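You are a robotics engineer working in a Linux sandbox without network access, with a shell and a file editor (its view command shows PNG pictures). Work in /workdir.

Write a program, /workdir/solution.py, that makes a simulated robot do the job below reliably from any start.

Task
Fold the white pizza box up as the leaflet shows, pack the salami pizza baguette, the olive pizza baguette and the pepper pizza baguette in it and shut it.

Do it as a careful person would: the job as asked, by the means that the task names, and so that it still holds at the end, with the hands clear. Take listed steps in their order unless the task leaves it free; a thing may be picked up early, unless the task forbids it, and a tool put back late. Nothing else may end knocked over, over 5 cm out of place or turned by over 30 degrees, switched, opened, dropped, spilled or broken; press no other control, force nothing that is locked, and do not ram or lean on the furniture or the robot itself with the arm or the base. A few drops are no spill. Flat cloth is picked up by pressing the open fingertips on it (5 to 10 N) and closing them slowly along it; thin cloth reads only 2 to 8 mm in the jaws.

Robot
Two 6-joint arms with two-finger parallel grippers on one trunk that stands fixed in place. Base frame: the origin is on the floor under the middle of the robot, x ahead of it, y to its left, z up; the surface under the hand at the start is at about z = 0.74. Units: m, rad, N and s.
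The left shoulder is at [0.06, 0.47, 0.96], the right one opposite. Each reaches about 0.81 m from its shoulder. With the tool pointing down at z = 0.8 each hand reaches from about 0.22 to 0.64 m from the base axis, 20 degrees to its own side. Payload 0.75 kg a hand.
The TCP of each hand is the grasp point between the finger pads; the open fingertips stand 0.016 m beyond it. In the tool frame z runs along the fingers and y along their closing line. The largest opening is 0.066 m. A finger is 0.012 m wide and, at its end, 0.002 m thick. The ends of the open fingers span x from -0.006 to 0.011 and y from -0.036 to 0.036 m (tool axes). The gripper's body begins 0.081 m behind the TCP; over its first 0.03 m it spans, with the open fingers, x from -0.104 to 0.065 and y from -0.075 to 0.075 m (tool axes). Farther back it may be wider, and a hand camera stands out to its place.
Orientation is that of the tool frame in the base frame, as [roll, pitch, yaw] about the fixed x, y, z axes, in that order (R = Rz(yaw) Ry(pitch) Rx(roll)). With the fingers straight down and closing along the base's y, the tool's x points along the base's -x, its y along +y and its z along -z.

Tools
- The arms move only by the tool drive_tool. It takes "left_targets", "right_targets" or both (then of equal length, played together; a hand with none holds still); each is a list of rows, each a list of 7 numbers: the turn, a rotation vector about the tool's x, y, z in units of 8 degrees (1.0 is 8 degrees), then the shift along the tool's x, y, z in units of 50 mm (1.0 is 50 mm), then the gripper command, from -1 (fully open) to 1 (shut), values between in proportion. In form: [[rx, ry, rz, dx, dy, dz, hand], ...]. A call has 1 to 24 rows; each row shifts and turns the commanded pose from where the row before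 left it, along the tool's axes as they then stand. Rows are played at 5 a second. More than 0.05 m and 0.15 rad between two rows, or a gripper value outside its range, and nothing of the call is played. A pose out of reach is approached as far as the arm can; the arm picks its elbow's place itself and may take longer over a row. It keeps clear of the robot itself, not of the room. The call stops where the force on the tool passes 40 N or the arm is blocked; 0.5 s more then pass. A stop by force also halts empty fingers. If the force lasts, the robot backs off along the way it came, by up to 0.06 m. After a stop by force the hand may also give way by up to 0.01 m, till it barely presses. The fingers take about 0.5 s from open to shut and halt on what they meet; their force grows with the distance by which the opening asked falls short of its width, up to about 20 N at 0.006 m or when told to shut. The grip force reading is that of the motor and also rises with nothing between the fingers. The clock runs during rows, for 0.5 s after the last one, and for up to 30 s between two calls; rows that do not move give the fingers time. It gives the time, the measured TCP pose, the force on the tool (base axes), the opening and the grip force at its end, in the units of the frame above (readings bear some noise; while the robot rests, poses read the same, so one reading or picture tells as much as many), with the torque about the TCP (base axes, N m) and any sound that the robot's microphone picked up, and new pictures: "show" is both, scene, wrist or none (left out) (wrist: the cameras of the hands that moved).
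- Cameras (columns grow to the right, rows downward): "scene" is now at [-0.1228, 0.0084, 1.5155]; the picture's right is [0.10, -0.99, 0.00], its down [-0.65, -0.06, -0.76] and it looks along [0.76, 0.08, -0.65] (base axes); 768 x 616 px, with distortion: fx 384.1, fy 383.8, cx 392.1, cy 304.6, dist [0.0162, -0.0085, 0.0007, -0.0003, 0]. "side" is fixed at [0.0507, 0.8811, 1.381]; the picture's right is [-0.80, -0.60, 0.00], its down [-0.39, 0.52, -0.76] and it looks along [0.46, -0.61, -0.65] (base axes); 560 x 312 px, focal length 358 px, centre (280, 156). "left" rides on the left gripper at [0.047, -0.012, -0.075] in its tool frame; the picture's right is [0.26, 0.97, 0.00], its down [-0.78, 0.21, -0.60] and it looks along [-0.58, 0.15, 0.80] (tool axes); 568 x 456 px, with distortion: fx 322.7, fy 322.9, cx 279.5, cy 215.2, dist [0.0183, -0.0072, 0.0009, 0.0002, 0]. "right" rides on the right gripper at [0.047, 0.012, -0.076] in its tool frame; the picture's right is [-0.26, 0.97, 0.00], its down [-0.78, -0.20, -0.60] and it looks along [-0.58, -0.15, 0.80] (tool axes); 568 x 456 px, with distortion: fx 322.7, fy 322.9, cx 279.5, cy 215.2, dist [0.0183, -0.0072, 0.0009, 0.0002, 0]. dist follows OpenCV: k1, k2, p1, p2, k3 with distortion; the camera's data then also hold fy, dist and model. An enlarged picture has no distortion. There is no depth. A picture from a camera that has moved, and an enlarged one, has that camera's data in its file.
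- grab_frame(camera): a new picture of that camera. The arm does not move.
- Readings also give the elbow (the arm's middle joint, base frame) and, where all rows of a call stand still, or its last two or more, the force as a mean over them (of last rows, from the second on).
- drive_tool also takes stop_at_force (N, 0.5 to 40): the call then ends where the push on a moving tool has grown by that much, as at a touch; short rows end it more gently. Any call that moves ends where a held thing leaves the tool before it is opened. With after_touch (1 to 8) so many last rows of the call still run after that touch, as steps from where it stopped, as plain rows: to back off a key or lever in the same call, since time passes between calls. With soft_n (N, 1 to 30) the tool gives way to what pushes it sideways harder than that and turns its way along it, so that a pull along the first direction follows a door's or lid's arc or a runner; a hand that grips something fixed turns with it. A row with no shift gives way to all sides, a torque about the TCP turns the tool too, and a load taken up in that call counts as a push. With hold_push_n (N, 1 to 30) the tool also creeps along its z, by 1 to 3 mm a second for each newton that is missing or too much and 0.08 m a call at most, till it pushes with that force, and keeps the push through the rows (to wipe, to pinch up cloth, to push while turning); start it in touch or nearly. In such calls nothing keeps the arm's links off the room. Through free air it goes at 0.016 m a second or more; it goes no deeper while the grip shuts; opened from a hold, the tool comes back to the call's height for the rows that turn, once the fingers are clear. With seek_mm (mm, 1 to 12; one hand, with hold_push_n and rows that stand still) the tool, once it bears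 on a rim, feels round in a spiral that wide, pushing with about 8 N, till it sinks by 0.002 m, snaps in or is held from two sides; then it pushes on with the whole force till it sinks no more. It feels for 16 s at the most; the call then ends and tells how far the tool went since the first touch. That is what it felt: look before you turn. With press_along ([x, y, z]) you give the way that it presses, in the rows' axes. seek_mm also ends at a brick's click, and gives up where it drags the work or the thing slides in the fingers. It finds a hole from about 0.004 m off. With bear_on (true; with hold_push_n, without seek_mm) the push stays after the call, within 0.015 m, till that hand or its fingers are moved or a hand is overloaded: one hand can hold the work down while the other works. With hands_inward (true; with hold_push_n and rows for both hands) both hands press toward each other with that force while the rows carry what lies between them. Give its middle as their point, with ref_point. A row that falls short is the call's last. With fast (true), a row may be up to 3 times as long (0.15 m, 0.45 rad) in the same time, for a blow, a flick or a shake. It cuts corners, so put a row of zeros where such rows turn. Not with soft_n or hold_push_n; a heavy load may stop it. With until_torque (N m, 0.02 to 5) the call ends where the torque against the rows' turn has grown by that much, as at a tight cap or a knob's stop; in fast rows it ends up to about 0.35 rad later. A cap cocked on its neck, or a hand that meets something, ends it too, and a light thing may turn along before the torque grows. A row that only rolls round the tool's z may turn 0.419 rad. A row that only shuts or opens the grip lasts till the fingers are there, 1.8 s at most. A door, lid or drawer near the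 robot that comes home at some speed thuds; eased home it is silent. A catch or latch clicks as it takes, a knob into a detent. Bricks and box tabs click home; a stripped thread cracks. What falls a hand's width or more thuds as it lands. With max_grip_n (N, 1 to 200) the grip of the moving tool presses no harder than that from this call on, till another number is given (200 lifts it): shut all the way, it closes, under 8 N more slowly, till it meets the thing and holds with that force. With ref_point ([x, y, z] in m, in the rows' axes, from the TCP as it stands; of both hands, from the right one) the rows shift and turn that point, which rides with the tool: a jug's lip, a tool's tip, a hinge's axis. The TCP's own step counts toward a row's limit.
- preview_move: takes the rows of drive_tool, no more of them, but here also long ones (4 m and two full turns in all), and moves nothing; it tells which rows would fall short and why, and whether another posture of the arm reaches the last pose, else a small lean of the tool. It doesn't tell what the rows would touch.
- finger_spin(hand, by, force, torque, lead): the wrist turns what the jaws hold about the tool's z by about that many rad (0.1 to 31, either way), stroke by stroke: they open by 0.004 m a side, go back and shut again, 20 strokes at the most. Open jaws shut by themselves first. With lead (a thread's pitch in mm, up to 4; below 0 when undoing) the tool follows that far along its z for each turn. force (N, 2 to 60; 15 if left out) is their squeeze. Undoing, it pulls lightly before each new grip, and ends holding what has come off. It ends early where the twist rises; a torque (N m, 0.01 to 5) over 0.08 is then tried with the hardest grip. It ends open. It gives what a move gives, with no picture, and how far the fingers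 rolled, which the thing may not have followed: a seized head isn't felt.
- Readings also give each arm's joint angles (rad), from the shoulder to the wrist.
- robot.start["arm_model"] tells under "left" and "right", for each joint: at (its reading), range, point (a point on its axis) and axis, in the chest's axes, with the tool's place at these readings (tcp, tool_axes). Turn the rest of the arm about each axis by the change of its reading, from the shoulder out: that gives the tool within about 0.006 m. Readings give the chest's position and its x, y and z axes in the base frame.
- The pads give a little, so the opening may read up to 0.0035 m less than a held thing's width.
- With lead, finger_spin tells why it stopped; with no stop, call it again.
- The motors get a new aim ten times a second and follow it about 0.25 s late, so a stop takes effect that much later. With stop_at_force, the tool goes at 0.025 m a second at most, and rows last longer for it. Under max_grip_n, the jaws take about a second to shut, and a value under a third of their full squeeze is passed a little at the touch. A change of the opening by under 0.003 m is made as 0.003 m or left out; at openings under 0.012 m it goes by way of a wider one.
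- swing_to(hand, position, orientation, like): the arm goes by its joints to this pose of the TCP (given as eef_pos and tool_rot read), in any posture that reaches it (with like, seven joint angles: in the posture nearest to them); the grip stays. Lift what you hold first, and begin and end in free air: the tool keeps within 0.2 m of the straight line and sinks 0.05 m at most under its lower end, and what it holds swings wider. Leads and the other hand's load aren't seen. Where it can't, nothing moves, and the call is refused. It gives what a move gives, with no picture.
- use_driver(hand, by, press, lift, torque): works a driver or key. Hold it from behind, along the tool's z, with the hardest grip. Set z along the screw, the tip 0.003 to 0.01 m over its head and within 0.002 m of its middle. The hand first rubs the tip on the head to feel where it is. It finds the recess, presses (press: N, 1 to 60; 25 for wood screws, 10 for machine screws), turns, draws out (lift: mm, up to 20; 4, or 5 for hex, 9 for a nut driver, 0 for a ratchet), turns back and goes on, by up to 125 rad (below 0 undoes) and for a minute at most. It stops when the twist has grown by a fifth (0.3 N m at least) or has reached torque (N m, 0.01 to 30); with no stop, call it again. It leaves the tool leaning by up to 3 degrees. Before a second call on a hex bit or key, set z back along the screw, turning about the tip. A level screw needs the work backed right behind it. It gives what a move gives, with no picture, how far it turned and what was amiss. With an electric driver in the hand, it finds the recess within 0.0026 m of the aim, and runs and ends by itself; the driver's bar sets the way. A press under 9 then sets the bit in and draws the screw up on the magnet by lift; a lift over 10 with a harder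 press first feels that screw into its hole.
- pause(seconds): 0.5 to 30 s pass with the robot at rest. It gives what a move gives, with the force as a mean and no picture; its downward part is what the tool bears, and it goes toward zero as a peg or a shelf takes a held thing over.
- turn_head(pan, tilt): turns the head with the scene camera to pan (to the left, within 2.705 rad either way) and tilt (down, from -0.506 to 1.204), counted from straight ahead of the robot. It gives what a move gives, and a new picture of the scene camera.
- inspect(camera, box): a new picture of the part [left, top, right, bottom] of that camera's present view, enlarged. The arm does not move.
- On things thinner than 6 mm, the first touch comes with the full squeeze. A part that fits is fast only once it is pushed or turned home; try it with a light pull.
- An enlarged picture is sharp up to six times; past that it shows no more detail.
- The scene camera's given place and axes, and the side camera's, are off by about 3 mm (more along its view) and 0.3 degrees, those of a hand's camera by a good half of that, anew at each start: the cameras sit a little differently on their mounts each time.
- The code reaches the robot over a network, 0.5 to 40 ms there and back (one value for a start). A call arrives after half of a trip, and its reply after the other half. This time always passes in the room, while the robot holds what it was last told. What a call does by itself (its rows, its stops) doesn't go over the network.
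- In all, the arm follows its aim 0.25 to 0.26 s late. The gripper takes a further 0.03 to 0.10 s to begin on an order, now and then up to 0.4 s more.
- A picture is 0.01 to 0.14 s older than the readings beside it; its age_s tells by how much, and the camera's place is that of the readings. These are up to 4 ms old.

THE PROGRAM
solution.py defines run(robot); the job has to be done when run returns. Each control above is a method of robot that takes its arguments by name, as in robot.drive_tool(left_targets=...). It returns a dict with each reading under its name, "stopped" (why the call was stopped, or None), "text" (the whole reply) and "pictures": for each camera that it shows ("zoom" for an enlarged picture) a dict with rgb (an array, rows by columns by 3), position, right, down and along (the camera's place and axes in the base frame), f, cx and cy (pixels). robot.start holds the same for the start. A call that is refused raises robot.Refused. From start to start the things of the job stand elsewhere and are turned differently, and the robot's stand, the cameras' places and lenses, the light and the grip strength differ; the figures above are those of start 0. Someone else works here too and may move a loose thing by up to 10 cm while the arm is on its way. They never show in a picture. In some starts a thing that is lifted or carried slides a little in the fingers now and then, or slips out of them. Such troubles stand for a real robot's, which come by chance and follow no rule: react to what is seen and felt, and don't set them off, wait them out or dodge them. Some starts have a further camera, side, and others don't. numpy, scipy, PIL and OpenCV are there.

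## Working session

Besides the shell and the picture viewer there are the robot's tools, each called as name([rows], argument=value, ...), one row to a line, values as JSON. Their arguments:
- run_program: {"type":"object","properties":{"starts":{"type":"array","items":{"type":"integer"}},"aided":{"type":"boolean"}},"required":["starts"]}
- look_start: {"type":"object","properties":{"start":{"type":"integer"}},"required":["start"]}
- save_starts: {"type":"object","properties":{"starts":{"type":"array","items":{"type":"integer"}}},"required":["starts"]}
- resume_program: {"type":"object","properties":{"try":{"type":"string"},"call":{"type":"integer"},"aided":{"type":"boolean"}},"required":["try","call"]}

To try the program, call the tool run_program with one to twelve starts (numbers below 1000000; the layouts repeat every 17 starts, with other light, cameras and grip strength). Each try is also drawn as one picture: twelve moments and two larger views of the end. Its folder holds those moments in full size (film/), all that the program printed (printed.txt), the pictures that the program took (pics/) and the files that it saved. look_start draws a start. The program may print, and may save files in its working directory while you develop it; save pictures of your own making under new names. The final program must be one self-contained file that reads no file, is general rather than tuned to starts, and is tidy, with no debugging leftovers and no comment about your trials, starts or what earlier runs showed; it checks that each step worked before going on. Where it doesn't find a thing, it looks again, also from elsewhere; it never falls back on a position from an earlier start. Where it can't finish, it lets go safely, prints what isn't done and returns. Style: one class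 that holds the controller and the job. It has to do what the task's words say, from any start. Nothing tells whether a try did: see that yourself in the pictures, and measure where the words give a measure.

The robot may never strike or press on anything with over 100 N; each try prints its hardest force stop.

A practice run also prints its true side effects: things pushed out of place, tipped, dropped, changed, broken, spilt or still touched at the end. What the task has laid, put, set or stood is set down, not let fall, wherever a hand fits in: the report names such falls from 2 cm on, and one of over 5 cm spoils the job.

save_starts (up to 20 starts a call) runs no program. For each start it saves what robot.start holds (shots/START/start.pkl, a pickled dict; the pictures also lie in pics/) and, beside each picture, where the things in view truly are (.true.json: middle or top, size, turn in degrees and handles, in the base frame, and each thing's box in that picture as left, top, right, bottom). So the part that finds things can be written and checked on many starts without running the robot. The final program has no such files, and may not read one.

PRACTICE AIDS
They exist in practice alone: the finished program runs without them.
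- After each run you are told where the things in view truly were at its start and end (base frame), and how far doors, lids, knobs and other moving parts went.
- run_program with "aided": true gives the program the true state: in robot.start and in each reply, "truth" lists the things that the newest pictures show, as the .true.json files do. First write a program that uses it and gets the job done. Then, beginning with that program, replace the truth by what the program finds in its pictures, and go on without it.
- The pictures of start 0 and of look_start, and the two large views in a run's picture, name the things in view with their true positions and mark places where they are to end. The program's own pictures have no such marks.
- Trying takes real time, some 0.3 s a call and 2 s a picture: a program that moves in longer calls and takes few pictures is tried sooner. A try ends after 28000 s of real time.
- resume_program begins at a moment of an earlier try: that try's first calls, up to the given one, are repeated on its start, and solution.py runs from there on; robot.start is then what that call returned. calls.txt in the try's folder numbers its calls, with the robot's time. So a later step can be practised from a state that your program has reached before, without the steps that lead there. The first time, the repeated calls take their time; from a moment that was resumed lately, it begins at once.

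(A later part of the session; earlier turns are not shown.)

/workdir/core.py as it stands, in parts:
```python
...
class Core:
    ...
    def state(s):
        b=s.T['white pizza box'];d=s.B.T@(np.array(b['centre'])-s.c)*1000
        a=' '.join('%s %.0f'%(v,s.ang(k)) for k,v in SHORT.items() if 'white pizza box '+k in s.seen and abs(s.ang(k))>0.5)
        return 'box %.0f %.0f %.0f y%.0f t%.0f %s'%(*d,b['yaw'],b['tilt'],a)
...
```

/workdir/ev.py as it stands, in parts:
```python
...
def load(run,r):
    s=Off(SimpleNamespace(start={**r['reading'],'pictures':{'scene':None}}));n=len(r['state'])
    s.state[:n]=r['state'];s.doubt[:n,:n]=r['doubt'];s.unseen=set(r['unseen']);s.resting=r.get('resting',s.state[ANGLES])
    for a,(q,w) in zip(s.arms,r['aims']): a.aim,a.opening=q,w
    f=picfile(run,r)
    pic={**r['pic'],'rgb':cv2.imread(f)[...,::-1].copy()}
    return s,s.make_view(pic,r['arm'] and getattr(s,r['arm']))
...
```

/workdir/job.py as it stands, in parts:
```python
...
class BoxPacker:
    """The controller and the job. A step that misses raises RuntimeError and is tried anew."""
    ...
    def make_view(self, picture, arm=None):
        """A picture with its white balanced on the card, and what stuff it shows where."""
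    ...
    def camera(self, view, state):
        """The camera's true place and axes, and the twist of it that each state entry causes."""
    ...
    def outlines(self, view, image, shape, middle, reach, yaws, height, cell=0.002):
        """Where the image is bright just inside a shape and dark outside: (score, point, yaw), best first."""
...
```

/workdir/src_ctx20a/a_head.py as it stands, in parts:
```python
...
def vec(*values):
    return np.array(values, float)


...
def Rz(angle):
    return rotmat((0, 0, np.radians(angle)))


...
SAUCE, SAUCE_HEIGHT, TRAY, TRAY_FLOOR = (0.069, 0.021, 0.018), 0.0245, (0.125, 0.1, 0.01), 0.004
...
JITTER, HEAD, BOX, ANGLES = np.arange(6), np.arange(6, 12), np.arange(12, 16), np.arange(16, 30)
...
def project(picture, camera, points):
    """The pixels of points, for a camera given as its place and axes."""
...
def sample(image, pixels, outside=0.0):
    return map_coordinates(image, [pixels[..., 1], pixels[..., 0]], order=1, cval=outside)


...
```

```bash
cd /workdir; cat src/e_pack.py
```

```text
    # ---- Packing ----

    def from_room(self, point, tool, opening):
        return self.to_box(point), self.box_frame()[1].T @ tool, opening

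    def baguette_grip(self, arm, point, yaw, pitch):
        """The open jaws round a baguette's middle, leaning along it toward the shoulder."""
        along = Rz(yaw)[:, 0] * np.sign(Rz(yaw)[:, 0] @ (point - SHOULDER[arm.name]))
        tip = point + (0, 0, TRAY_FLOOR + 0.006 + 0.004 * sind(pitch))
        return self.from_room(tip, Rz(heading(along)) @ Ry(-pitch) @ DOWN, OPEN)

    def slot_grip(self, arm, kind, pitch, box):
        turn = rotmat((0, 0, box[3]))
        slot = box[:3] + turn @ vec(SLOTS[kind], 0, 0.002)
        return (*self.baguette_grip(arm, slot, heading(turn[:, 1]), pitch)[:2], 0.0)

    def packing_way(self, kind, point, yaw, box, margins=(0.016, 0)):
        """The arm and the least pitch with which one grip takes a baguette to its slot, if any."""
        for margin, pitch, arm in product(margins, (0, 10, 18, 26), self.arms):
            shoulder = self.to_box(SHOULDER[arm.name])
            poses = self.baguette_grip(arm, point, yaw, pitch), self.slot_grip(arm, kind, pitch, box)
            if all(self.reaches(arm, tip + margin * unit(tip - shoulder) + (0, 0, lift), tool)
                   for tip, tool, _ in poses for lift in (0, LIFT)):
                return arm, pitch
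        return None

    def arrange(self, food):
        """Move the box, and the tray as little as will do, till each baguette can go to its slot."""
        room = self.tray[0][0] - self.edge - 0.06 if self.tray else 0
        shifts = product(np.linspace(0, -max(room, 0), 13), np.linspace(0, 0.14 * bool(self.tray), 15), [0])
        for margin, shift in product((0.016, 0.004), sorted(map(np.array, shifts), key=np.linalg.norm)):
            box = vec(max(0.378, self.edge + 0.075), self.free[0] + shift[1] + 0.124, self.state[BOX[2]], 0)
            if box[1] < min(self.free[1] - 0.3, 0.29) and all(
                    self.packing_way(kind, point + shift * self.on_tray(point), yaw, box, [margin])
                    for kind, (point, yaw) in food.items()):
                self.move_box(box[:2])
                if shift.any():
                    self.drag_tray(shift)
                return
        raise RuntimeError("a baguette is out of reach")

    def move_box(self, place):
        if self.stands_at(place, 0.008):
            return
        if np.hypot(*(place - SHOULDER["right"][:2])) > 0.79 or not self.can_hold(place):
            self.fetch_box(place)
        else:
            self.hold_box(place, 0.008)
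            self.release_box()

    def on_tray(self, point):
        return bool(self.tray) and outside(((point - self.tray[0]) @ Rz(self.tray[1]))[:2], TRAY) < 0

    def tray_stroke(self, shift, food):
        """The arm, its pose on a free strip of the tray's floor, and as much of a shift as it reaches."""
        middle, yaw = self.tray
        strips = middle + np.outer(np.arange(0, -0.08, -0.001), Rz(yaw)[:, 0])
        tips = strips + np.outer((-0.032, 0.032), Rz(yaw)[:, 1])[:, None]
        room = np.min([np.full(len(strips), 0.04)]
                      + [outside(((tips - point) @ Rz(turn))[..., :2], SAUCE).min(0) for point, turn in food], 0)
        for share, strip, pitch, arm in product((1, 0.7, 0.4), strips[room > room.max() - 0.0005],
                                                (0, 8, 16, 24), self.arms[::-1]):
            poses = [self.from_room(strip + way + (0, 0, 0.012), Rz(yaw) @ Ry(-pitch) @ DOWN, 0.06)
                     for way in (0, share * shift)]
            if all(self.reaches(arm, *pose[:2]) for pose in poses):
                return arm, poses[0], share * shift
        raise RuntimeError("the tray is out of reach")

    def drag_tray(self, shift):
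        """Slide the tray by two fingertips that press on its floor."""
        food = self.find_food().values()
        if not self.tray:
            raise RuntimeError("the tray can't be made out")
        middle, (arm, pose, shift) = self.tray[0], self.tray_stroke(shift, food)
        hover = moved(pose, (0, 0, 0.07))
        self.travel(arm, self.solve(arm, *hover[:2]), hover[2])
        view = self.hand_view(arm)
        offsets = [self.side_offset(view, point, yaw, 0.012) for point, yaw in food
                   if outside(((self.to_room(pose[0]) - point) @ Rz(yaw))[:2], SAUCE) < 0.03]
        if offsets:
            pose = moved(pose, np.mean(offsets, 0) @ self.box_frame()[1])
        self.arrive(arm, moved(pose, (0, 0, 0.02)))
        self.follow(arm, [pose], stride=0.006)
        if self.height_above(arm, pose) > 0.0055:
            raise RuntimeError("a finger has landed on a baguette")
        self.drag(arm, shift, 9)
        self.park(arm)
        self.tray[0] = middle + shift / 2
        self.find_food()
        self.tray_moved = self.tray_moved + (self.tray[0] - middle if self.tray else shift)

    def sight_baguette(self, view, point, yaw):
        """Place a baguette exactly by a hand's camera."""
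        matches = self.outlines(view, view.sauce, SAUCE, point, 0.03, yaw + np.arange(-12, 13), SAUCE_HEIGHT, 0.001)
        if not matches or matches[0][0] < 0.2:
            raise RuntimeError("the baguette isn't where it was")
        return matches[0][1:]

    def sight_leaning(self, view, point, yaw):
        """Place a baguette that rests on something, by fitting both its ends along the scene camera's
        rays till its outline suits the hand's view as well. None if it lies flat."""
        spots = np.array(list(product(steps(-0.08, 0.08, 0.0055), steps(-0.03, 0.03, 0.0032))))
        inner, outer = (np.abs(outside(spots, SAUCE) - at) < 0.003 for at in (-0.003, 0.003))
        spots, weights = spots[inner | outer], (inner / inner.sum() - outer / outer.sum())[inner | outer]
        ray = unit(self.food_view.place - point)
        ends = point + (0, 0, SAUCE_HEIGHT) + 0.025 * ray + np.outer((-0.06, 0.06), Rz(yaw)[:, 0])
        spread = np.kron(np.eye(2), 0.007**2 * np.eye(3) + 0.04**2 * np.outer(ray, ray))
        for _ in range(12):
            guesses = self.random.multivariate_normal(ends.ravel(), spread, 3000).reshape(-1, 2, 3)
            along = unit(guesses[:, 1] - guesses[:, 0])
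            rims = guesses.mean(1, keepdims=True) + spots @ np.stack([along, unit(np.cross((0, 0, 1), along))], 1)
            scores = sum(sample(v.sauce, project(v.picture, self.camera(v, self.state), rims)) @ weights / 2
                         for v in (self.food_view, view))
            best = guesses[np.argsort(scores)[-80:]]
            ends, spread = best.mean(0), 1.5 * np.cov(best.reshape(-1, 6).T)
        if scores.max() < 0.3 or self.to_box(ends)[:, 2].max() < SAUCE_HEIGHT + 0.024:
            return None
        return ends.mean(0) - (0, 0, SAUCE_HEIGHT), heading(ends[1] - ends[0])

    def side_offset(self, view, point, yaw, slack):
        """How far to its side a hand's camera sees a baguette. More than the slack is a miss."""
        offset = (self.sight_baguette(view, point, yaw)[0] - point) @ Rz(yaw)[:, 1]
        if abs(offset) > slack:
            raise RuntimeError("a baguette has moved")
        return offset * Rz(yaw)[:, 1]

    def height_above(self, arm, pose):
        return self.hand(arm, self.joints(arm))[0][2] - pose[0][2]

    def descend(self, arm, pose):
        """Come straight down with empty fingers, and on by as much as the arm stays above the pose."""
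        self.follow(arm, [pose], stride=0.006)
        above = self.height_above(arm, pose)
        if above > 0.003:
            self.shift(arm, (0, 0, -min(above, 0.005)), stride=0.003)

    def grasp_baguette(self, arm, point, yaw, pitch):
        hover = moved(self.baguette_grip(arm, point, yaw, pitch), (0, 0, LIFT))
        self.travel(arm, self.solve(arm, *hover[:2]), OPEN)
        view = self.hand_view(arm)
        leaning = self.sight_leaning(view, point, yaw)
        point, yaw = leaning or self.sight_baguette(view, point, yaw)
        grip = self.baguette_grip(arm, point, yaw, pitch)
        self.arrive(arm, moved(grip, (0, 0, JUST_ABOVE)))
        if not leaning:
            self.side_offset(self.hand_view(arm), point, yaw, 0.006)
        self.descend(arm, grip)
        self.set_jaws(arm, [0] * 8, max_grip_n=4.5)
        self.follow(arm, [moved(self.hand(arm), (0, 0, 0.003))] * 5, may_stop=True)
        self.shift(arm, (0, 0, LIFT), stride=0.012)
        self.check_load(arm)

    def check_load(self, arm):
        if not 0.036 < self.width(arm) < 0.054:
            raise RuntimeError("the baguette isn't in the hand")

    def make_room(self, arm, slot):
        """Open the jaws between the two baguettes in the box, so that the third one fits there."""
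        self.approach(arm, moved(slot, (0, 0, LIFT)), moved(slot, (0, 0, LIFT)))
        self.arrive(arm, moved(slot, (0, 0, JUST_ABOVE)))
        self.descend(arm, slot)
        self.set_jaws(arm, [*steps(0, 0.063, 0.005), 0.063], max_grip_n=200)
        if self.width(arm) < 0.058:
            raise RuntimeError("the baguettes don't give way")
        self.set_jaws(arm, [0.05] * 2)
        self.shift(arm, (0, 0, LIFT), stride=0.012)

    def pack(self, kind):
        """Take one baguette from the tray and set it down in its slot."""
        self.placed.discard(kind)
        self.look()
        food = self.find_food()
        wanted = {name: food[name] for name in SLOTS if name in food and name not in self.placed}
        if kind not in wanted:
            raise RuntimeError(f"the {kind} baguette is not to be seen")
        if not all(self.packing_way(name, *at, self.state[BOX]) for name, at in wanted.items()):
            self.arrange(wanted)
            wanted = self.find_food()
        way = kind in wanted and self.packing_way(kind, *wanted[kind], self.state[BOX])
        if not way:
            raise RuntimeError(f"the {kind} baguette is out of reach")
        arm, pitch = way
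        slot = self.slot_grip(arm, kind, pitch, self.state[BOX])
        if len(self.placed) == 2 and np.abs(self.to_box(wanted[kind][0])[:2]).max() > 0.16:
            self.make_room(arm, slot)
        self.grasp_baguette(arm, *wanted[kind], pitch)
        height = max(LIFT, self.hand(arm)[0][2] - slot[0][2])
        for _ in range(2):
            self.follow(arm, [moved(slot, (0, 0, height))], stride=0.015)
            self.look()
        self.arrive(arm, moved(slot, (0, 0, JUST_ABOVE)))
        self.check_load(arm)
        self.follow(arm, [slot], stride=0.005)
        self.set_jaws(arm, [0.058] * 4, max_grip_n=200)
        self.placed.add(kind)
        self.shift(arm, (0, 0, LIFT), stride=0.012)
        self.clear_view(arm, {})

    def is_packed(self, kind):
        """Whether the baguette was set down and food, not bare card, is seen in its slot."""
        if kind not in self.placed:
            return False
        view = self.zoom_on(self.card_points(), 0.05)
        spots = self.to_room([(SLOTS[kind], y, SAUCE_HEIGHT) for y in np.arange(-0.045, 0.045, 0.001)])
        return sample(view.card, project(view.picture, self.camera(view, self.state), spots)).mean() < 0.6

    # ---- Step 9: shutting ----

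    def behind_lid(self, back, lid, out=0.09, off=0.005):
        """The left hand's shut fingers on the outside of the lid, this far out from its hinge."""
        point = self.on_panel("lid", vec(0, 0.1559 + out, -off), {"back wall": back, "lid": lid})[0]
        slope = back + lid
        tool = Rx(min(slope - 132, -22 - 0.6 * np.clip(slope - 135, 0, 25))) @ Ry(-15) @ DOWN
        return point, self.leaning(self.left, point, tool), 0.0

    def push_lid(self, first, last, out):
        self.follow(self.left, [self.behind_lid(90, lid, out) for lid in steps(first, last, 3)])
        self.check_place(self.left, 0.011, "the lid catches")

    def lower_lid(self):
        """Push the lid over while the right hand holds the near wall, leaned out for the wing to enter."""
        left, right = self.arms
        self.attempt("fold the flap in", lambda: self.angle("flap") > 70, self.fold_flap)
        self.hold_box((self.edge + 0.125, np.clip(self.free[1] - 0.5, self.free[0] + 0.125, self.lid_place()[1])))
        back, lid = self.angle("back wall"), self.angle("lid")
        self.approach(left, self.behind_lid(back, lid, 0.15, 0.025), self.behind_lid(back, lid, 0.18, 0.055))
        self.follow(left, [self.behind_lid(back + (90 - back) * share, lid + (25 - lid) * share, 0.15 - 0.06 * share)
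                           for share in steps(0, 1, 0.08)])
        point, tool, _ = self.hand(right)
        self.follow(right, [(point - (0.002, 0, 0), Ry(-5) @ tool, 0.0)] * 4, max_grip_n=10)
        self.push_lid(25, 38, 0.09)
        self.let_go(right, 0.024, 0.09)

    def shut_lid(self):
        """The left hand pushes the lid down; the right one backs the box and tucks the flap in."""
        left, right = self.arms

        def at_front(y, z):
            return vec(-0.02, y, z), Rx(40) @ JAWS_X_FLIPPED, 0.0

        if self.lid_slope() < 128:
            self.lower_lid()
            self.follow(right, [at_front(-0.135, 0.08), at_front(-0.13, 0.04)])
            self.arrive(right, at_front(-0.114, 0.035))
        else:
            self.approach(right, at_front(-0.114, 0.035), at_front(-0.14, 0.06))
            self.approach(left, self.behind_lid(90, 38, 0.09, 0.015))
        for first, last in ((38, 45), (45, 51), (51, 57)):
            self.push_lid(first, last, 0.09)
        self.follow(left, [self.behind_lid(90, 57 + k, 0.09 + 0.008 * k) for k in range(1, 11)])
        self.follow(right, [at_front(-0.125, 0.04)])
        self.arrive(right, at_front(-0.125, 0.07))
        self.push_lid(67, 76, 0.17)
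        self.follow(right, [at_front(-0.092, 0.07)], stride=0.005)
        self.push_lid(76, 84, 0.17)
        self.follow(right, [at_front(-0.125, 0.07), at_front(-0.125, 0.04)])
        self.follow(left, [self.behind_lid(90, lid, 0.17) for lid in steps(84, 93, 2)])
        self.expect(dict.fromkeys(carried_by("back wall"), 90))
        self.wait(10)
        self.shift(left, (0, 0, 0.035), stride=0.01)
        self.follow(right, [at_front(-0.114, 0.035)], stride=0.005)
        self.square_back_wall()
        self.shift(right, (0, -0.02, 0.06))
        self.park(right)
        self.wait(10)
        self.clear_view(left, {})

    def square_back_wall(self):
        """Push the back wall upright, which slides the lid fully to the front."""
        tool = self.hand(self.left)[1]
        above, behind = (vec(0, 0.135, 0.085), tool, 0.0), (vec(0, 0.13, 0.038), tool, 0.0)
        self.follow(self.left, [above, behind])
        self.shift(self.left, (0, -0.031, 0), stride=0.004)
        self.wait(10)
        self.follow(self.left, [behind, above])

    def is_shut(self):
        return self.lid_slope() > 174 and self.angle("flap") > 45

    # ---- The job ----

    def survey(self):
        """Find the box and the table, and learn the arms' errors from views of the flat blank."""
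        for arm in self.arms:
            self.park(arm)
        self.find_box()
        self.measure_table(self.zoom_on(self.card_points(), 0.2))
        self.find_food()
        views = {"left": [((-0.05, 0.26, 0.11), Rx(-45) @ Ry(-22) @ DOWN), ((0.06, 0.1, 0.09), Ry(-45) @ JAWS_X),
                          ((-0.08, 0.08, 0.08), Ry(40) @ JAWS_X), ((0, -0.08, 0.08), JAWS_X_FLIPPED)],
                 "right": [((-0.05, -0.2, 0.15), Rz(60) @ Ry(-38) @ DOWN),
                           ((-0.06, -0.12, 0.08), Rx(27) @ JAWS_X_FLIPPED)]}
        for arm in self.arms:
            for point, tool in views[arm.name]:
                q = self.solve(arm, vec(*point), self.leaning(arm, vec(*point), tool))
                if within(q, JOINT_EASE) and self.gaps(arm, [(q, OPEN)])[0] > 0.025:
                    self.travel(arm, q, OPEN)
                    self.look(arm)
            self.park(arm)
        self.surveyed = True

    def withdraw(self, arm):
        """Set down a baguette if one is held, open the jaws and draw the hand back."""
        self.regain(arm)
        loaded = arm.opening == 0 and self.width(arm) > 0.03
        if loaded:
            drop = max(self.hand(arm)[0][2] - 0.01, 0)
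            self.shift(arm, (0, 0, -drop), stride=0.004, stop_at_force=6, may_stop=True)
        opening = 0.06 if loaded else min(OPEN, self.width(arm) + 0.018)
        self.set_jaws(arm, [opening] * 3, max_grip_n=200, may_stop=True)
        self.follow(arm, [self.backed(arm, self.hand(arm), 0.07)], stride=0.012, may_stop=True)

    def stand_back(self):
        """Let go of everything and park the arms, as far as each of them can."""
        for move, arm in product((self.withdraw, self.park), self.arms):
            if np.abs(arm.aim - PARKED).max() > 0.1:
                with suppress(RuntimeError):
                    move(arm)

    def back_off(self):
        self.stand_back()
        settled = {"near side"} if self.angle("near back ear") > 72 else set()
        self.unseen.update(carried_by("back wall") if self.front_is_locked() else set(HINGE) - settled)
        self.find_box()

    def attempt(self, aim, done, step):
        """Repeat a step until a look shows it done, backing off whenever it misses."""
        for _ in range(TRIES):
            if done():
                return
            try:
                step()
            except RuntimeError as miss:
                print(f"Trying to {aim}: {miss}.")
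                self.back_off()
        if not done():
            raise RuntimeError(f"could not {aim}")

    def plan(self):
        """What is to be done in order: its name, how to tell that it is done, and how to do it."""
        def stands(hinge, least):
            return lambda: self.angle(hinge) > least

        return [
            ("survey the table", lambda: self.surveyed, self.survey),
            ("raise the near side wall", stands("near side", 72), partial(self.raise_side, "near")),
            ("raise the far side wall", stands("far side", 77), partial(self.raise_side, "far")),
            ("set the near side wall upright", stands("near side", 77), partial(self.raise_side, "near")),
            ("fold the ears in", lambda: not self.open_ears(), self.fold_ears),
            ("lock the front wall", self.front_is_locked, self.lock_front),
            ("raise the lid", lambda: self.lid_slope() > 45, self.raise_lid),
            ("fold the near wing in", stands("near wing", 81.5), partial(self.fold_wing, "near")),
            ("fold the far wing in", stands("far wing", 81.5), partial(self.fold_wing, "far")),
            ("fold the flap in", stands("flap", 74), self.fold_flap),
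            ("let go of the box", lambda: not self.holds(self.right), self.release_box),
            *[(f"pack the {kind} baguette", partial(self.is_packed, kind), partial(self.pack, kind))
              for kind in SLOTS],
            ("put the tray back", lambda: np.linalg.norm(self.tray_moved) < 0.02,
             lambda: self.drag_tray(-self.tray_moved)),
            ("shut the lid", self.is_shut, self.shut_lid),
        ]

    def run(self):
        plan = self.plan()
        for number, step in enumerate(plan):
            try:
                self.attempt(*step)
            except RuntimeError as failure:
                self.stand_back()
                print(f"Stopped: {failure}. Not done: {', '.join(aim for aim, *_ in plan[number:])}.")
                return
        print("The box is folded, packed and shut.")


def run(robot):
    BoxPacker(robot).run()
```

```bash
cd /workdir; grep -n "def " src/c_see.py; sed -n '/def outlines/,$p' src/c_see.py; cat ev.py; cat foodcal.py
```

```text
3:    def box_frame(self, state=None):
7:    def angles(self, state=None):
10:    def angle(self, hinge):
13:    def to_room(self, point):
17:    def to_box(self, point):
21:    def room_frames(self, state):
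27:    def card_points(self, without=()):
32:    def forget(self, indices, doubt):
36:    def expect(self, angles, felt=False):
44:    def arm_links(self, picture, camera):
55:    def make_view(self, picture, arm=None):
77:    def camera(self, view, state):
97:    def visible_edges(self, view, state):
123:    def evidence(self, view, pixel, across, slack):
142:    def likeliest(self, view, states, slack, costs=0):
147:    def search_place(self, view, state, reach, swing, size):
166:    def search_angles(self, view, state, expected):
188:    def refine(self, view, state, prior, radii):
211:    def edge_jacobian(self, view, state, edges, pixel, across):
228:    def fit_box(self, view, reach, least):
252:    def fit_hand(self, view):
266:    def zoom_on(self, points, margin):
276:    def hand_view(self, arm):
279:    def look(self, arm=None):
287:    def find_box(self):
295:    def from_above(self, view, image, xs, ys, height):
301:    def measure_table(self, view):
318:    def outlines(self, view, image, shape, middle, reach, yaws, height, cell=0.002):
334:    def find_food(self):
    def outlines(self, view, image, shape, middle, reach, yaws, height, cell=0.002):
        """Where the image is bright just inside a shape and dark outside: (score, point, yaw), best first."""
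        grid = np.arange(-reach - shape[0], reach + shape[0], cell)
        top = self.from_above(view, image, middle[0] + grid, middle[1] + grid, height)
        span = np.arange(-round(1.3 * shape[0] / cell), round(1.3 * shape[0] / cell) + 1) * cell
        local, scores = np.stack(np.meshgrid(span, span, indexing="ij"), -1), []
        for yaw in yaws:
            distance = outside(local @ Rz(yaw)[:2, :2], shape)
            inner, outer = (np.exp(-((distance - at) / 0.003)**2) for at in (-0.003, 0.005))
            scores.append(cv2.filter2D(top, -1, (inner / inner.sum() - outer / outer.sum()).astype("f4")))
        best, near = np.max(scores, 0), np.abs(grid) <= reach
        peaks = np.argwhere((best >= cv2.dilate(best, disc(0.03 / cell))) & near & near[:, None])
        found = [(best[i, j], vec(middle[0] + grid[i], middle[1] + grid[j], self.state[BOX[2]]),
                  yaws[np.argmax([score[i, j] for score in scores])]) for i, j in peaks]
        return sorted(found, key=lambda match: -match[0])

    def find_food(self):
        """The baguettes by kind as (point, yaw), and the tray under or beside them."""
        middle = vec(0.5, (self.free[0] + self.state[BOX[1]]) / 2 - 0.04, self.state[BOX[2]])
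        view = self.food_view = self.zoom_on(middle + np.outer((-1, 1), (0, 0.12, 0)), 0.24)
        food = {}
        matches = self.outlines(view, view.sauce, SAUCE, middle, 0.32, np.arange(0, 180, 4), SAUCE_HEIGHT)
        for score, point, yaw in matches:
            spots = np.array(list(product(np.arange(-0.055, 0.055, 0.001), np.arange(-0.012, 0.012, 0.001),
                                          [SAUCE_HEIGHT])))
            pixels = project(view.picture, self.camera(view, self.state), point + spots @ Rz(yaw).T)
            red, green, blue = (sample(view.rgb[..., k], pixels) for k in range(3))
            cheese = np.mean((green > 1.3 * blue) & (red < 1.4 * green))
            light = red / np.percentile(red, 80)
            toppings = {"salami": np.mean(red > 2 * green) / 0.48, "olive": np.mean(light < 0.35) / 0.13,
                        "pepper": np.mean((green > red) & (green > 1.3 * blue) & (light < 0.75)) / 0.15}
            if score > 0.22 and cheese > 0.1:
                food.setdefault(max(toppings, key=toppings.get), (point, yaw))
        around = self.tray[0] if self.tray else vec(0.5, self.free[0] - 0.1)
        score, *tray = self.outlines(view, 1 - view.wood, TRAY, around, 0.14, np.arange(-40, 41, 2), 0.01)[0]
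        self.tray = tray if score > 0.3 else None
        if self.tray:
            self.free = tray[0][1] + np.abs(Rz(tray[1])[1, :2]) @ TRAY[:2], self.free[1]
        return food

"""offline replay of looks: python3 ev.py runs/062_start2[:call,call] ...   (with calls: draws /tmp/ev.png)"""
import sys,pickle,os,glob,time
os.environ['OMP_NUM_THREADS']='1'
from job import *
import job,montage
np.set_printoptions(precision=1,suppress=True,linewidth=190)
SH=dict(zip(HINGE,'NS FS NB FB NF FF FW WT IW BW LID NW FWi FL'.split()))
class Off(BoxPacker):
    def refine(s,*a):
        r=super().refine(*a);s.share=r[2];return r
def picfile(run,r):
    import json
    key=lambda p:np.r_[p['f'],p['cx'],p['cy'],np.array(p['position'])*1000,p['age_s']*1000]
    fs=sorted(glob.glob('%s/pics/*_%s.json'%(run,r['arm'] or 'zoom')),key=lambda g:int(g.split('/')[-1].split('_')[0]));fs=[f for f in fs if 'true' not in f]
    d=np.array([np.abs(key(json.load(open(f)))-key(r['pic'])).sum() for f in fs]);c=[f for f,x in zip(fs,d) if x<d.min()+0.01]
    if len(c)>1 and 'thumb' in r: c.sort(key=lambda f:np.abs(cv2.imread(f[:-4]+'png')[::40,::40,::-1].astype(int)-r['thumb']).sum())
    return c[0][:-4]+'png'
def load(run,r):
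    s=Off(SimpleNamespace(start={**r['reading'],'pictures':{'scene':None}}));n=len(r['state'])
    s.state[:n]=r['state'];s.doubt[:n,:n]=r['doubt'];s.unseen=set(r['unseen']);s.resting=r.get('resting',s.state[ANGLES])
    for a,(q,w) in zip(s.arms,r['aims']): a.aim,a.opening=q,w
    f=picfile(run,r)
    pic={**r['pic'],'rgb':cv2.imread(f)[...,::-1].copy()}
    return s,s.make_view(pic,r['arm'] and getattr(s,r['arm']))
def draw(s,v,state=None,name='/tmp/ev.png',im=None,col=(0,0,255)):
    im=v.picture['rgb'][...,::-1].copy() if im is None else im;e=s.visible_edges(v,s.state if state is None else state)
    for p in e.pixel: cv2.circle(im,tuple((p*16).astype(int).tolist()),16,col,-1,cv2.LINE_AA,4)
    cv2.imwrite(name,im);return im
def one(a):
    run,r,pic=a;s,v=load(run,r);t0=time.process_time()
    if r['kind']=='hand':
        q=s.joints(v.arm);p=s.hand(v.arm,q)[0];ok=s.fit_hand(v);line='HAND %s %.2f moved %s'%(ok,s.share,(s.hand(v.arm,q)[0]-p)*1000);bad=not ok
    else:
        ok=s.fit_box(v,*r['args']);t=r['truth'];A=s.angles();line='%s %.2f (%.1fs) '%(ok,s.share,time.process_time()-t0);bad=not ok
        if t:
            e=s.state[BOX]-t[0];line+='err %s %.1f '%(e[:2]*1000,np.degrees(e[3]));bad|=np.hypot(*e[:2])>0.006
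            for h in HINGE:
                if abs(A[h])>3 or abs(t[1].get(h,0))>3:
                    b=abs(A[h]-t[1].get(h,A[h]))>5;bad|=b;line+=' %s %.0f/%s%s'%(SH[h],A[h],'%.0f'%t[1][h] if h in t[1] else '?','!!'*int(b))
    if pic: draw(s,v,name='/tmp/ev_%s_%d.png'%(run[-7:].replace('/',''),r['n']))
    return bad,'%s:%d %s'%(run[5:],r['n'],line)
if __name__=='__main__':
    from multiprocessing import Pool
    jobs=[];every='-v' in sys.argv
    for a in sys.argv[1:]:
        if a[0]=='-': continue
        run,_,calls=a.partition(':');calls=[int(c) for c in calls.split(',') if c]
        jobs+=[(run,r,bool(calls)) for r in pickle.load(open(run+'/rec.pkl','rb')) if (r['n'] in calls and r['kind'] in('box','hand') if calls else r['kind']==('hand' if '-h' in sys.argv else 'box') and ('-f' not in sys.argv or r['unseen']))]
    res=Pool(2).map(one,jobs,1)
    for (bad,l),j in zip(res,jobs):
        if bad or every or j[2]: print(l)
    print(sum(b for b,_ in res),'bad of',len(res))
    fs=['/tmp/ev_%s_%d.png'%(run[-7:].replace('/',''),r['n']) for run,r,p in jobs if p]
    if fs: montage.montage(fs,'/tmp/ev.png',min(2,len(fs)))
import sys,pickle,os,glob
os.environ['OMP_NUM_THREADS']='1'
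from ev import *
import job
def one(a):
    run,r=a;out=[]
    if not r['things']: return []
    s,v=load(run,r)
    for H in (0.02,0.024,0.028):
        job.SAUCE_HEIGHT=H;s.free,s.tray=r['args'];s.zoom_on=lambda *a:v
        food=s.find_food()
        for k in SLOTS:
            t=r['things'].get(k+' pizza baguette')
            if t and k in food:
                e=food[k][0][:2]-t['centre'][:2];inbox=np.abs(s.to_box(food[k][0])[:2]).max()<0.1
                be=(s.state[BOX]-r['truth'][0])[:2] if r['truth'] else (np.nan,np.nan)
                out.append((H,inbox,*(e*1000),*(np.array(be)*1000),t['centre'][2]))
            elif t: out.append((H,-1,0,0,0,0,0))
    return out
if __name__=='__main__':
    from multiprocessing import Pool
    jobs=[]
    for run in sorted(glob.glob('runs/075_*')):
        rec=[r for r in pickle.load(open(run+'/rec.pkl','rb')) if r['kind']=='food' and r['n']>100]
        jobs+=[(run,r) for r in rec[::3][:5]]
    R=np.array([x for o in Pool(2).map(one,jobs) for x in o],float)
    for H in (0.02,0.024,0.028):
        for b in (0,1):
            X=R[(R[:,0]==H)&(R[:,1]==b)];d=X[:,2:4]-X[:,4:6]
            print(H,b,len(X),'med',np.nanmedian(d,0),'mad',np.nanmedian(np.abs(d-np.nanmedian(d,0)),0),'z %.4f'%np.median(X[:,6]))
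        print('missed',((R[:,0]==H)&(R[:,1]==-1)).sum())
```

View /workdir/runs/092_start207/pics/563_zoom.png

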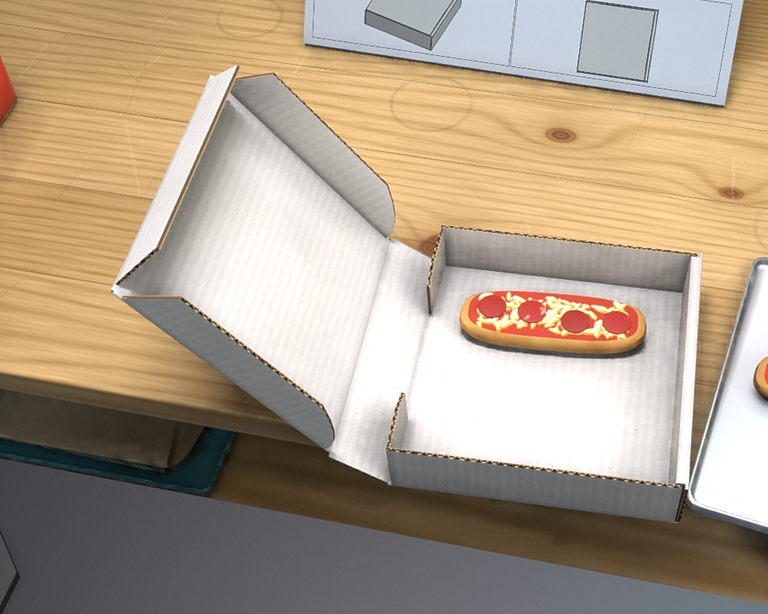

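View /workdir/runs/092_start207/pics/560_zoom.png

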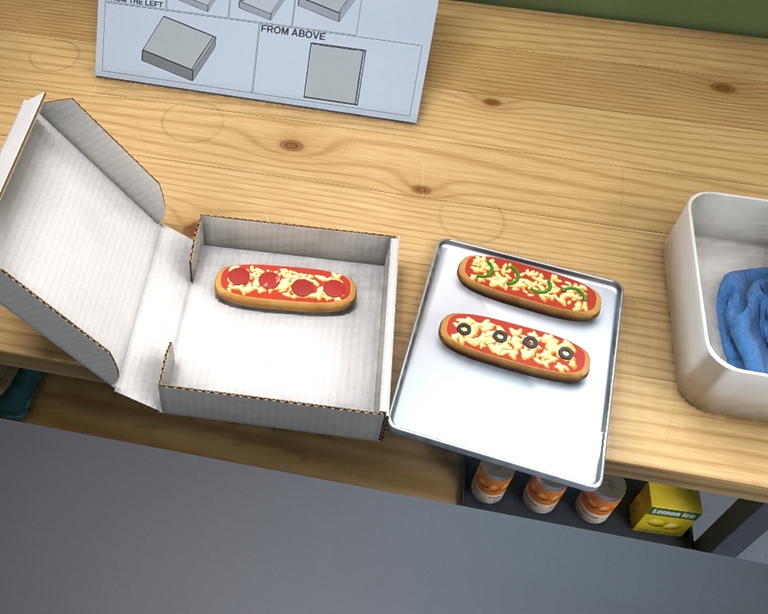

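```bash
cd /workdir; sed -n 44,96p src/c_see.py; sed -n 266,317p src/c_see.py; cat runs/092_start207/pics/560_zoom.json; grep -n "inspect" runs/092_start207/calls.txt | tail -40 | cut -c1-150
```

```text
    def arm_links(self, picture, camera):
        """Where the upper arms and the forearms lie in a picture of the scene camera."""
        mask = np.zeros(picture["rgb"].shape[:2], "u1")
        for arm in self.arms:
            joints = arm_frames(arm.name, self.joints(arm))[3][1:4]
            for point in np.linspace(joints[:-1], joints[1:], 20).reshape(-1, 3):
                radius = 0.042 * picture["f"] / max((point - camera[0]) @ camera[1][:, 2], 0.1)
                pixel = np.clip(project(picture, camera, point), -5000, 5000)
                cv2.circle(mask, pixel.astype(int).tolist(), int(radius), 1, -1)
        return mask

    def make_view(self, picture, arm=None):
        """A picture with its white balanced on the card, and what stuff it shows where."""
        rgb = cv2.GaussianBlur(picture["rgb"].astype("f4"), (0, 0), 0.7) + 4
        bright = rgb[rgb[..., 2] >= np.percentile(rgb[..., 2], 94)]
        rgb /= np.median(bright, 0)
        red, green, blue = rgb.transpose(2, 0, 1)
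        place, axes = np.array(picture["position"]), np.array([picture[k] for k in ("right", "down", "along")]).T
        sheen = 0 if arm else 0.32 * self.arm_links(picture, (place, axes))
        dark = cv2.morphologyEx((rgb.max(2) < 0.36 + sheen).astype("u1"), cv2.MORPH_OPEN, disc(4))
        view = SimpleNamespace(
            picture=picture, arm=arm, rgb=rgb, level=np.log(blue), maps={},
            card=((red < 1.52 * blue) & (blue > 0.3)).astype("f4"),
            wood=((red > 1.5 * blue) & (red < 1.65 * green) & (red > 0.35)).astype("f4"),
            sauce=np.clip(np.log(red / green) / 0.6 - 0.6, 0, 1),
            hidden=cv2.dilate(dark, disc(2)).astype("f4"),
            place=place, axes=Rotation.from_matrix(axes).as_matrix())
        if arm:
            view.q = self.joints(arm)
            point, tool = arm_frames(arm.name, view.q)[:2]
            view.place, view.axes = (view.place - point) @ tool, tool.T @ view.axes
        return view

    def camera(self, view, state):
        """The camera's true place and axes, and the twist of it that each state entry causes."""
        linear, angular = np.zeros((2, len(state), 3))
        if view.arm:
            mine = ARM[view.arm.name]
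            q = view.q + state[mine[:6]] + state[JITTER]
            point, tool, joint_axes, origins = arm_frames(view.arm.name, q)
            base, mount = state[mine[6:9]], mine[9:]
            place, axes = point + base + tool @ view.place, tool @ view.axes
            for joints in (mine[:6], JITTER):
                linear[joints], angular[joints] = np.cross(origins + base, joint_axes), joint_axes
            linear[mine[6:9]], mounts = np.eye(3), [mount]
        else:
            place, axes, mounts = view.place, view.axes, [HEAD, JITTER]
        for mount in mounts:
            place, axes = place + axes @ state[mount[:3]], axes @ rotmat(state[mount[3:]])
            linear[mount[:3]] = angular[mount[3:]] = axes.T
            linear[mount[3:]] = np.cross(place, axes.T)
        return place, axes, np.hstack([linear, angular])

    def zoom_on(self, points, margin):
        """An enlarged view from the scene camera that holds these points of the room."""
        scene = self.scene
        camera = np.array(scene["position"]), np.array([scene["right"], scene["down"], scene["along"]]).T
        corners = margin * np.array(list(product((-1, 1), (-1, 1), [0])))
        pixels = project(scene, camera, (points[:, None] + corners).reshape(-1, 3))
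        box = np.clip([pixels.min(0), pixels.max(0)], 0, scene["rgb"].shape[1::-1]).astype(int)
        reply = self.call("inspect", camera="scene", box=box.ravel().tolist())
        return self.make_view(reply["pictures"]["zoom"])

    def hand_view(self, arm):
        return self.make_view(self.call("grab_frame", camera=arm.name)["pictures"][arm.name], arm)

    def look(self, arm=None):
        """See where the box is, near its last place or farther off, and check an arm against it."""
        if not any(self.fit_box(self.zoom_on(self.card_points(), reach + 0.03), reach, least)
                   for reach, least in ((0.02, 0.75), (0.13, 0.55))):
            raise RuntimeError("the box can't be made out")
        if arm:
            self.fit_hand(self.hand_view(arm))

    def find_box(self):
        """Search the whole table for the box, with the head turned other ways if need be."""
        for pan, tilt in ((0.2, 0.9), (0.55, 0.9), (-0.15, 0.9), (0.2, 0.7)):
            self.scene = self.call("turn_head", pan=pan, tilt=tilt)["pictures"]["scene"]
            if self.fit_box(self.zoom_on(self.card_points(), 0.25), 0.25, 0.6):
                return self.look()
        raise RuntimeError("the box is not to be found")

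    def from_above(self, view, image, xs, ys, height):
        """An image of the view redrawn on a level grid: rows follow x and columns y."""
        points = np.stack(np.meshgrid(xs, ys, [self.state[BOX[2]] + height], indexing="ij"), -1)
        pixels = project(view.picture, self.camera(view, self.state), points[:, :, 0])
        return cv2.remap(image, pixels.astype("f4"), None, cv2.INTER_LINEAR)

    def measure_table(self, view):
        """Find the table's near edge, and how far the table is free past both ends of the blank."""
        xs, ys = np.arange(0.2, 0.7, 0.002), self.state[BOX[1]] + np.arange(-0.5, 0.7, 0.002)
        red = self.from_above(view, view.rgb[..., 0].copy(), xs, ys, 0) + 1e-3
        wood = self.from_above(view, view.wood, xs, ys, 0) > 0.5
        cells = np.stack(np.meshgrid(xs, ys, [0], indexing="ij"), -1)[:, :, 0]
        blank = cv2.dilate((panel_at(self.to_box(cells)) >= 0).astype("u1"), disc(6)) > 0
        rise = gaussian_filter1d(np.log(red), 1, 0, order=1)
        rise = (np.minimum(rise, 0.1) * (np.roll(wood, -4, 0) & ~blank)).sum(1) / (~blank).sum(1)
        rise[xs > self.state[BOX[0]] - 0.05] = 0
        peaks = (rise > 0.5 * rise.max()) & (rise >= np.roll(rise, 1)) & (rise >= np.roll(rise, -1))
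        self.edge = xs[peaks][-1]
        taken = ~(wood | blank) & (xs[:, None] > self.edge + 0.012) & (xs[:, None] < self.edge + 0.28)
        blocked, middle = taken.sum(0) > 8, self.to_room((0, 0.1, 0))[1]
        self.free = (max(ys[blocked & (ys < middle)], default=ys[0]),
                     min(ys[blocked & (ys > middle)], default=ys[-1]))

{"position": [-0.133, 0.0151, 1.5], "right": [0.2005, -0.9797, 0.0], "down": [-0.7677, -0.1572, -0.6212], "along": [0.6086, 0.1246, -0.7837], "f": 890.0, "cx": 254.1, "cy": 273.3, "age_s": 0.113}386:386 1103.8 s inspect
402:402 1173.2 s inspect
407:407 1185.3 s inspect
408:408 1185.5 s inspect
409:409 1185.8 s inspect
412:412 1194.8 s inspect
421:421 1203.5 s inspect
425:425 1207.8 s inspect
430:430 1218.7 s inspect
431:431 1219.0 s inspect
448:448 1248.1 s inspect
449:449 1248.7 s inspect
462:462 1273.2 s inspect
464:464 1274.2 s inspect
474:474 1290.6 s inspect
475:475 1290.9 s inspect
476:476 1290.9 s inspect
477:477 1291.2 s inspect
479:479 1292.8 s inspect
480:480 1295.4 s inspect
481:481 1295.7 s inspect
482:482 1295.9 s inspect
484:484 1297.6 s inspect
485:485 1300.4 s inspect
486:486 1300.7 s inspect
487:487 1300.9 s inspect
489:489 1302.5 s inspect
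490:490 1305.3 s inspect
491:491 1305.5 s inspect
492:492 1305.8 s inspect
494:494 1307.4 s inspect
495:495 1310.3 s inspect
496:496 1310.6 s inspect
497:497 1310.8 s inspect
499:499 1312.5 s inspect
500:500 1315.2 s inspect
501:501 1315.4 s inspect
502:502 1315.7 s inspect
504:504 1317.3 s inspect
505:505 1320.2 s inspect
```

```bash
cd /workdir; cat > fd207.py <<'E'
import sys,json,glob
from job import *
import job
def mk(f,z=0.742):
    s=BoxPacker.__new__(BoxPacker)
    import pickle
    st=pickle.load(open(sorted(glob.glob('shots/*/start.pkl'))[0],'rb'))
    s=BoxPacker(SimpleNamespace(start=st));s.state[BOX[2]]=z
    s.arm_links=lambda *a:0
    pic=json.load(open(f[:-3]+'json'));pic['rgb']=cv2.imread(f)[...,::-1].copy()
    return s,s.make_view(pic)
def feats(s,view,middle):
    out=[]
    for score,point,yaw in s.outlines(view, view.sauce, SAUCE, middle, 0.32, np.arange(0, 180, 4), SAUCE_HEIGHT)[:6]:
        spots = np.array(list(product(np.arange(-0.055, 0.055, 0.001), np.arange(-0.012, 0.012, 0.001),[SAUCE_HEIGHT])))
        pixels = project(view.picture, s.camera(view, s.state), point + spots @ Rz(yaw).T)
        red, green, blue = (sample(view.rgb[..., k], pixels) for k in range(3))
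        cheese = np.mean((green > 1.3 * blue) & (red < 1.4 * green))
        light = red / np.percentile(red, 80)
        t=(np.mean(red > 2 * green) / 0.48, np.mean(light < 0.35) / 0.13, np.mean((green > red) & (green > 1.3 * blue) & (light < 0.75)) / 0.15)
        out.append((score,*point[:2],yaw,cheese,*t))
    return np.array(out)
if __name__=='__main__':
    np.set_printoptions(precision=3,suppress=True,linewidth=190)
    for f in sys.argv[1:]:
        s,v=mk(f);print(f);print(feats(s,v,vec(0.5,-0.05,0.742)))
E
python3 fd207.py runs/092_start207/pics/{560,505,487,464}_zoom.png; grep -n "SAUCE" src/a_head.py; ls runs/092_start207
```

```text
runs/092_start207/pics/560_zoom.png
[[  0.429   0.431   0.097  96.      0.209   0.923   0.      0.   ]
 [  0.401   0.483  -0.151  80.      0.769   0.077   0.      1.061]
 [  0.322   0.403  -0.139  84.      0.405   0.04    0.02    0.   ]
 [  0.161   0.429  -0.187 168.      0.376   0.104   0.309   0.215]
 [  0.127   0.473   0.129   0.      0.223   0.185   0.      0.   ]
 [  0.126   0.445  -0.111 156.      0.367   0.12    0.335   0.194]]
runs/092_start207/pics/505_zoom.png
[[  0.395   0.483  -0.151  80.      0.765   0.08    0.      1.058]
 [  0.333   0.323  -0.125  84.      0.131   0.131   0.      0.   ]
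 [  0.321   0.403  -0.139  84.      0.385   0.039   0.006   0.   ]
 [  0.163   0.429  -0.187 168.      0.371   0.099   0.291   0.217]
 [  0.16    0.361  -0.093   0.      0.216   0.178   0.329   0.   ]
 [  0.134   0.359  -0.153 140.      0.237   0.12    0.335   0.   ]]
runs/092_start207/pics/487_zoom.png
[[  0.002   0.503   0.151 116.      0.372   0.      0.      0.   ]
 [  0.002   0.463   0.151  64.      0.      0.      0.      0.   ]
 [  0.002   0.435   0.181  16.      0.002   0.      0.044   0.   ]
 [  0.002   0.463   0.231 176.      0.346   0.      0.      0.   ]
 [  0.002   0.521   0.227 176.      0.875   0.      0.      0.   ]
 [  0.002   0.589   0.089  52.      0.998   0.      0.      0.   ]]
runs/092_start207/pics/464_zoom.png
[[  0.002   0.589   0.089  52.      0.998   0.      0.      0.   ]
 [  0.002   0.575   0.145 156.      0.781   0.      0.      0.   ]
 [  0.002   0.619   0.117  92.      0.995   0.      0.      0.   ]
 [  0.002   0.677   0.085 120.      0.927   0.      0.032   0.   ]
 [  0.002   0.685   0.163  48.      0.769   0.      0.006   0.   ]
 [  0.002   0.653   0.117  88.      1.      0.      0.      0.   ]]
113:SAUCE, SAUCE_HEIGHT, TRAY, TRAY_FLOOR = (0.069, 0.021, 0.018), 0.0245, (0.125, 0.1, 0.01), 0.004
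calls.txt
film
film.png
pics
printed.txt
solution.py
```

```bash
cd /workdir; cat > fdall.py <<'E'
import os
os.environ['OMP_NUM_THREADS']='1'
import sys,json,glob,pickle
from fd207 import *
cv2.setNumThreads(1)
def one(f):
    s,view=mk(f);out=[]
    for score,point,yaw in s.outlines(view, view.sauce, SAUCE, vec(0.5,-0.05,0.742), 0.32, np.arange(0, 180, 4), SAUCE_HEIGHT)[:6]:
        if score<0.15: continue
        spots = np.array(list(product(np.arange(-0.055, 0.055, 0.001), np.arange(-0.012, 0.012, 0.001),[SAUCE_HEIGHT])))
        pixels = project(view.picture, s.camera(view, s.state), point + spots @ Rz(yaw).T)
        out.append((f,score,point,yaw,np.array([sample(view.rgb[..., k], pixels) for k in range(3)],'f4')))
    return out
if __name__=='__main__':
    from multiprocessing import Pool
    jobs=[]
    for run in sorted(glob.glob('runs/0[89]*_start*')):
        fs=sorted([f for f in glob.glob(run+'/pics/*_zoom.json') if 'true' not in f],key=lambda g:int(g.split('/')[-1].split('_')[0]))
        c=[]
        for f in fs:
            j=json.load(open(f))
            if 700<j['f']<1050:
                R=np.array([j['right'],j['down'],j['along']]);d=R.T@np.array([(384-j['cx'])/j['f'],(307-j['cy'])/j['f'],1]);p=np.array(j['position']);p=p+d*(0.742-p[2])/d[2]
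                if p[1]<0.02: c.append(f[:-4]+'png')
        if c: jobs+=[c[i] for i in sorted({0,max(len(c)-3,0),max(len(c)-1,0)})]
    print(len(jobs),flush=True)
    if len(sys.argv)>1: pickle.dump([x for o in Pool(2).map(one,jobs) for x in o],open('fdall.pkl','wb'))
E
time python3 fdall.py; ls -d runs/0[89]*_start* | wc -l
```

```text
57
83
real	0m4.264s
user	0m0.752s
sys	0m0.244s
```

```bash
cd /workdir; for r in runs/0[789]*_start*; do echo $r $(ls $r/pics 2>/dev/null | grep -c zoom.png); done | awk '$2>0' | wc -l; python3 - <<'E'
import glob,json,numpy as np
for run in ['runs/092_start204','runs/092_start209','runs/092_start284']:
    fs=sorted([f for f in glob.glob(run+'/pics/*_zoom.json') if 'true' not in f],key=lambda g:int(g.split('/')[-1].split('_')[0]))
    for f in fs:
        j=json.load(open(f))
        R=np.array([j['right'],j['down'],j['along']]);d=R.T@np.array([(384-j['cx'])/j['f'],(307-j['cy'])/j['f'],1]);p=np.array(j['position']);p=p+d*(0.742-p[2])/d[2]
        if p[1]<0.08: print(f,j['f'],p.round(2))
E
```

```text
133
runs/092_start204/pics/460_zoom.json 905.4 [0.44 0.06 0.74]
runs/092_start209/pics/012_zoom.json 907.4 [0.44 0.08 0.74]
runs/092_start209/pics/477_zoom.json 899.1 [0.44 0.03 0.74]
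runs/092_start209/pics/498_zoom.json 890.7 [ 0.44 -0.    0.74]
runs/092_start209/pics/515_zoom.json 887.9 [ 0.44 -0.    0.74]
runs/092_start209/pics/516_zoom.json 887.9 [ 0.44 -0.    0.74]
runs/092_start209/pics/545_zoom.json 890.7 [ 0.44 -0.01  0.74]
runs/092_start209/pics/572_zoom.json 887.9 [ 0.44 -0.    0.74]
runs/092_start209/pics/606_zoom.json 890.7 [ 0.44 -0.01  0.74]
runs/092_start209/pics/643_zoom.json 887.9 [ 0.44 -0.    0.74]
runs/092_start209/pics/659_zoom.json 887.9 [ 0.44 -0.    0.74]
runs/092_start284/pics/012_zoom.json 854.8 [ 0.44 -0.15  0.74]
runs/092_start284/pics/414_zoom.json 1054.9 [0.39 0.07 0.74]
runs/092_start284/pics/417_zoom.json 1047.6 [0.39 0.07 0.74]
runs/092_start284/pics/508_zoom.json 875.4 [ 0.44 -0.07  0.74]
runs/092_start284/pics/522_zoom.json 1161.7 [0.43 0.04 0.74]
runs/092_start284/pics/527_zoom.json 1167.0 [0.43 0.04 0.74]
runs/092_start284/pics/528_zoom.json 844.0 [ 0.44 -0.2   0.74]
runs/092_start284/pics/542_zoom.json 1178.6 [0.43 0.03 0.74]
runs/092_start284/pics/544_zoom.json 1178.6 [0.43 0.03 0.74]
runs/092_start284/pics/554_zoom.json 1178.6 [0.43 0.03 0.74]
runs/092_start284/pics/555_zoom.json 1178.6 [0.43 0.03 0.74]
runs/092_start284/pics/556_zoom.json 1178.6 [0.43 0.03 0.74]
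runs/092_start284/pics/557_zoom.json 844.0 [ 0.44 -0.2   0.74]
runs/092_start284/pics/568_zoom.json 1178.6 [0.43 0.03 0.74]
runs/092_start284/pics/570_zoom.json 1178.6 [0.43 0.03 0.74]
runs/092_start284/pics/580_zoom.json 1178.6 [0.43 0.03 0.74]
runs/092_start284/pics/581_zoom.json 1178.6 [0.43 0.03 0.74]
runs/092_start284/pics/582_zoom.json 1178.6 [0.43 0.03 0.74]
runs/092_start284/pics/583_zoom.json 844.0 [ 0.44 -0.2   0.74]
runs/092_start284/pics/587_zoom.json 1178.6 [0.43 0.03 0.74]
runs/092_start284/pics/611_zoom.json 1178.6 [0.43 0.03 0.74]
runs/092_start284/pics/613_zoom.json 1178.6 [0.43 0.03 0.74]
runs/092_start284/pics/622_zoom.json 1178.6 [0.43 0.03 0.74]
runs/092_start284/pics/623_zoom.json 1178.6 [0.43 0.03 0.74]
runs/092_start284/pics/626_zoom.json 1178.6 [0.43 0.03 0.74]
runs/092_start284/pics/635_zoom.json 1178.6 [0.43 0.03 0.74]
runs/092_start284/pics/686_zoom.json 1690.2 [0.42 0.   0.74]
runs/092_start284/pics/687_zoom.json 999.0 [0.37 0.01 0.74]
```

```bash
cd /workdir; sed -i "s/if 700<j\['f'\]<1050:/if 780<j['f']<980:/; s/if p\[1\]<0.02:/if 0.42<p[0]<0.46 and p[1]<0.12:/; s/runs\/0\[89\]\*_start\*/runs\/0[789]*_start*/; s/{0,max(len(c)-3,0),max(len(c)-1,0)}/{0,len(c)\/\/2,len(c)-1}/" fdall.py; time python3 fdall.py go
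```

```text
309
real	0m49.793s
user	1m28.831s
sys	0m3.594s
```

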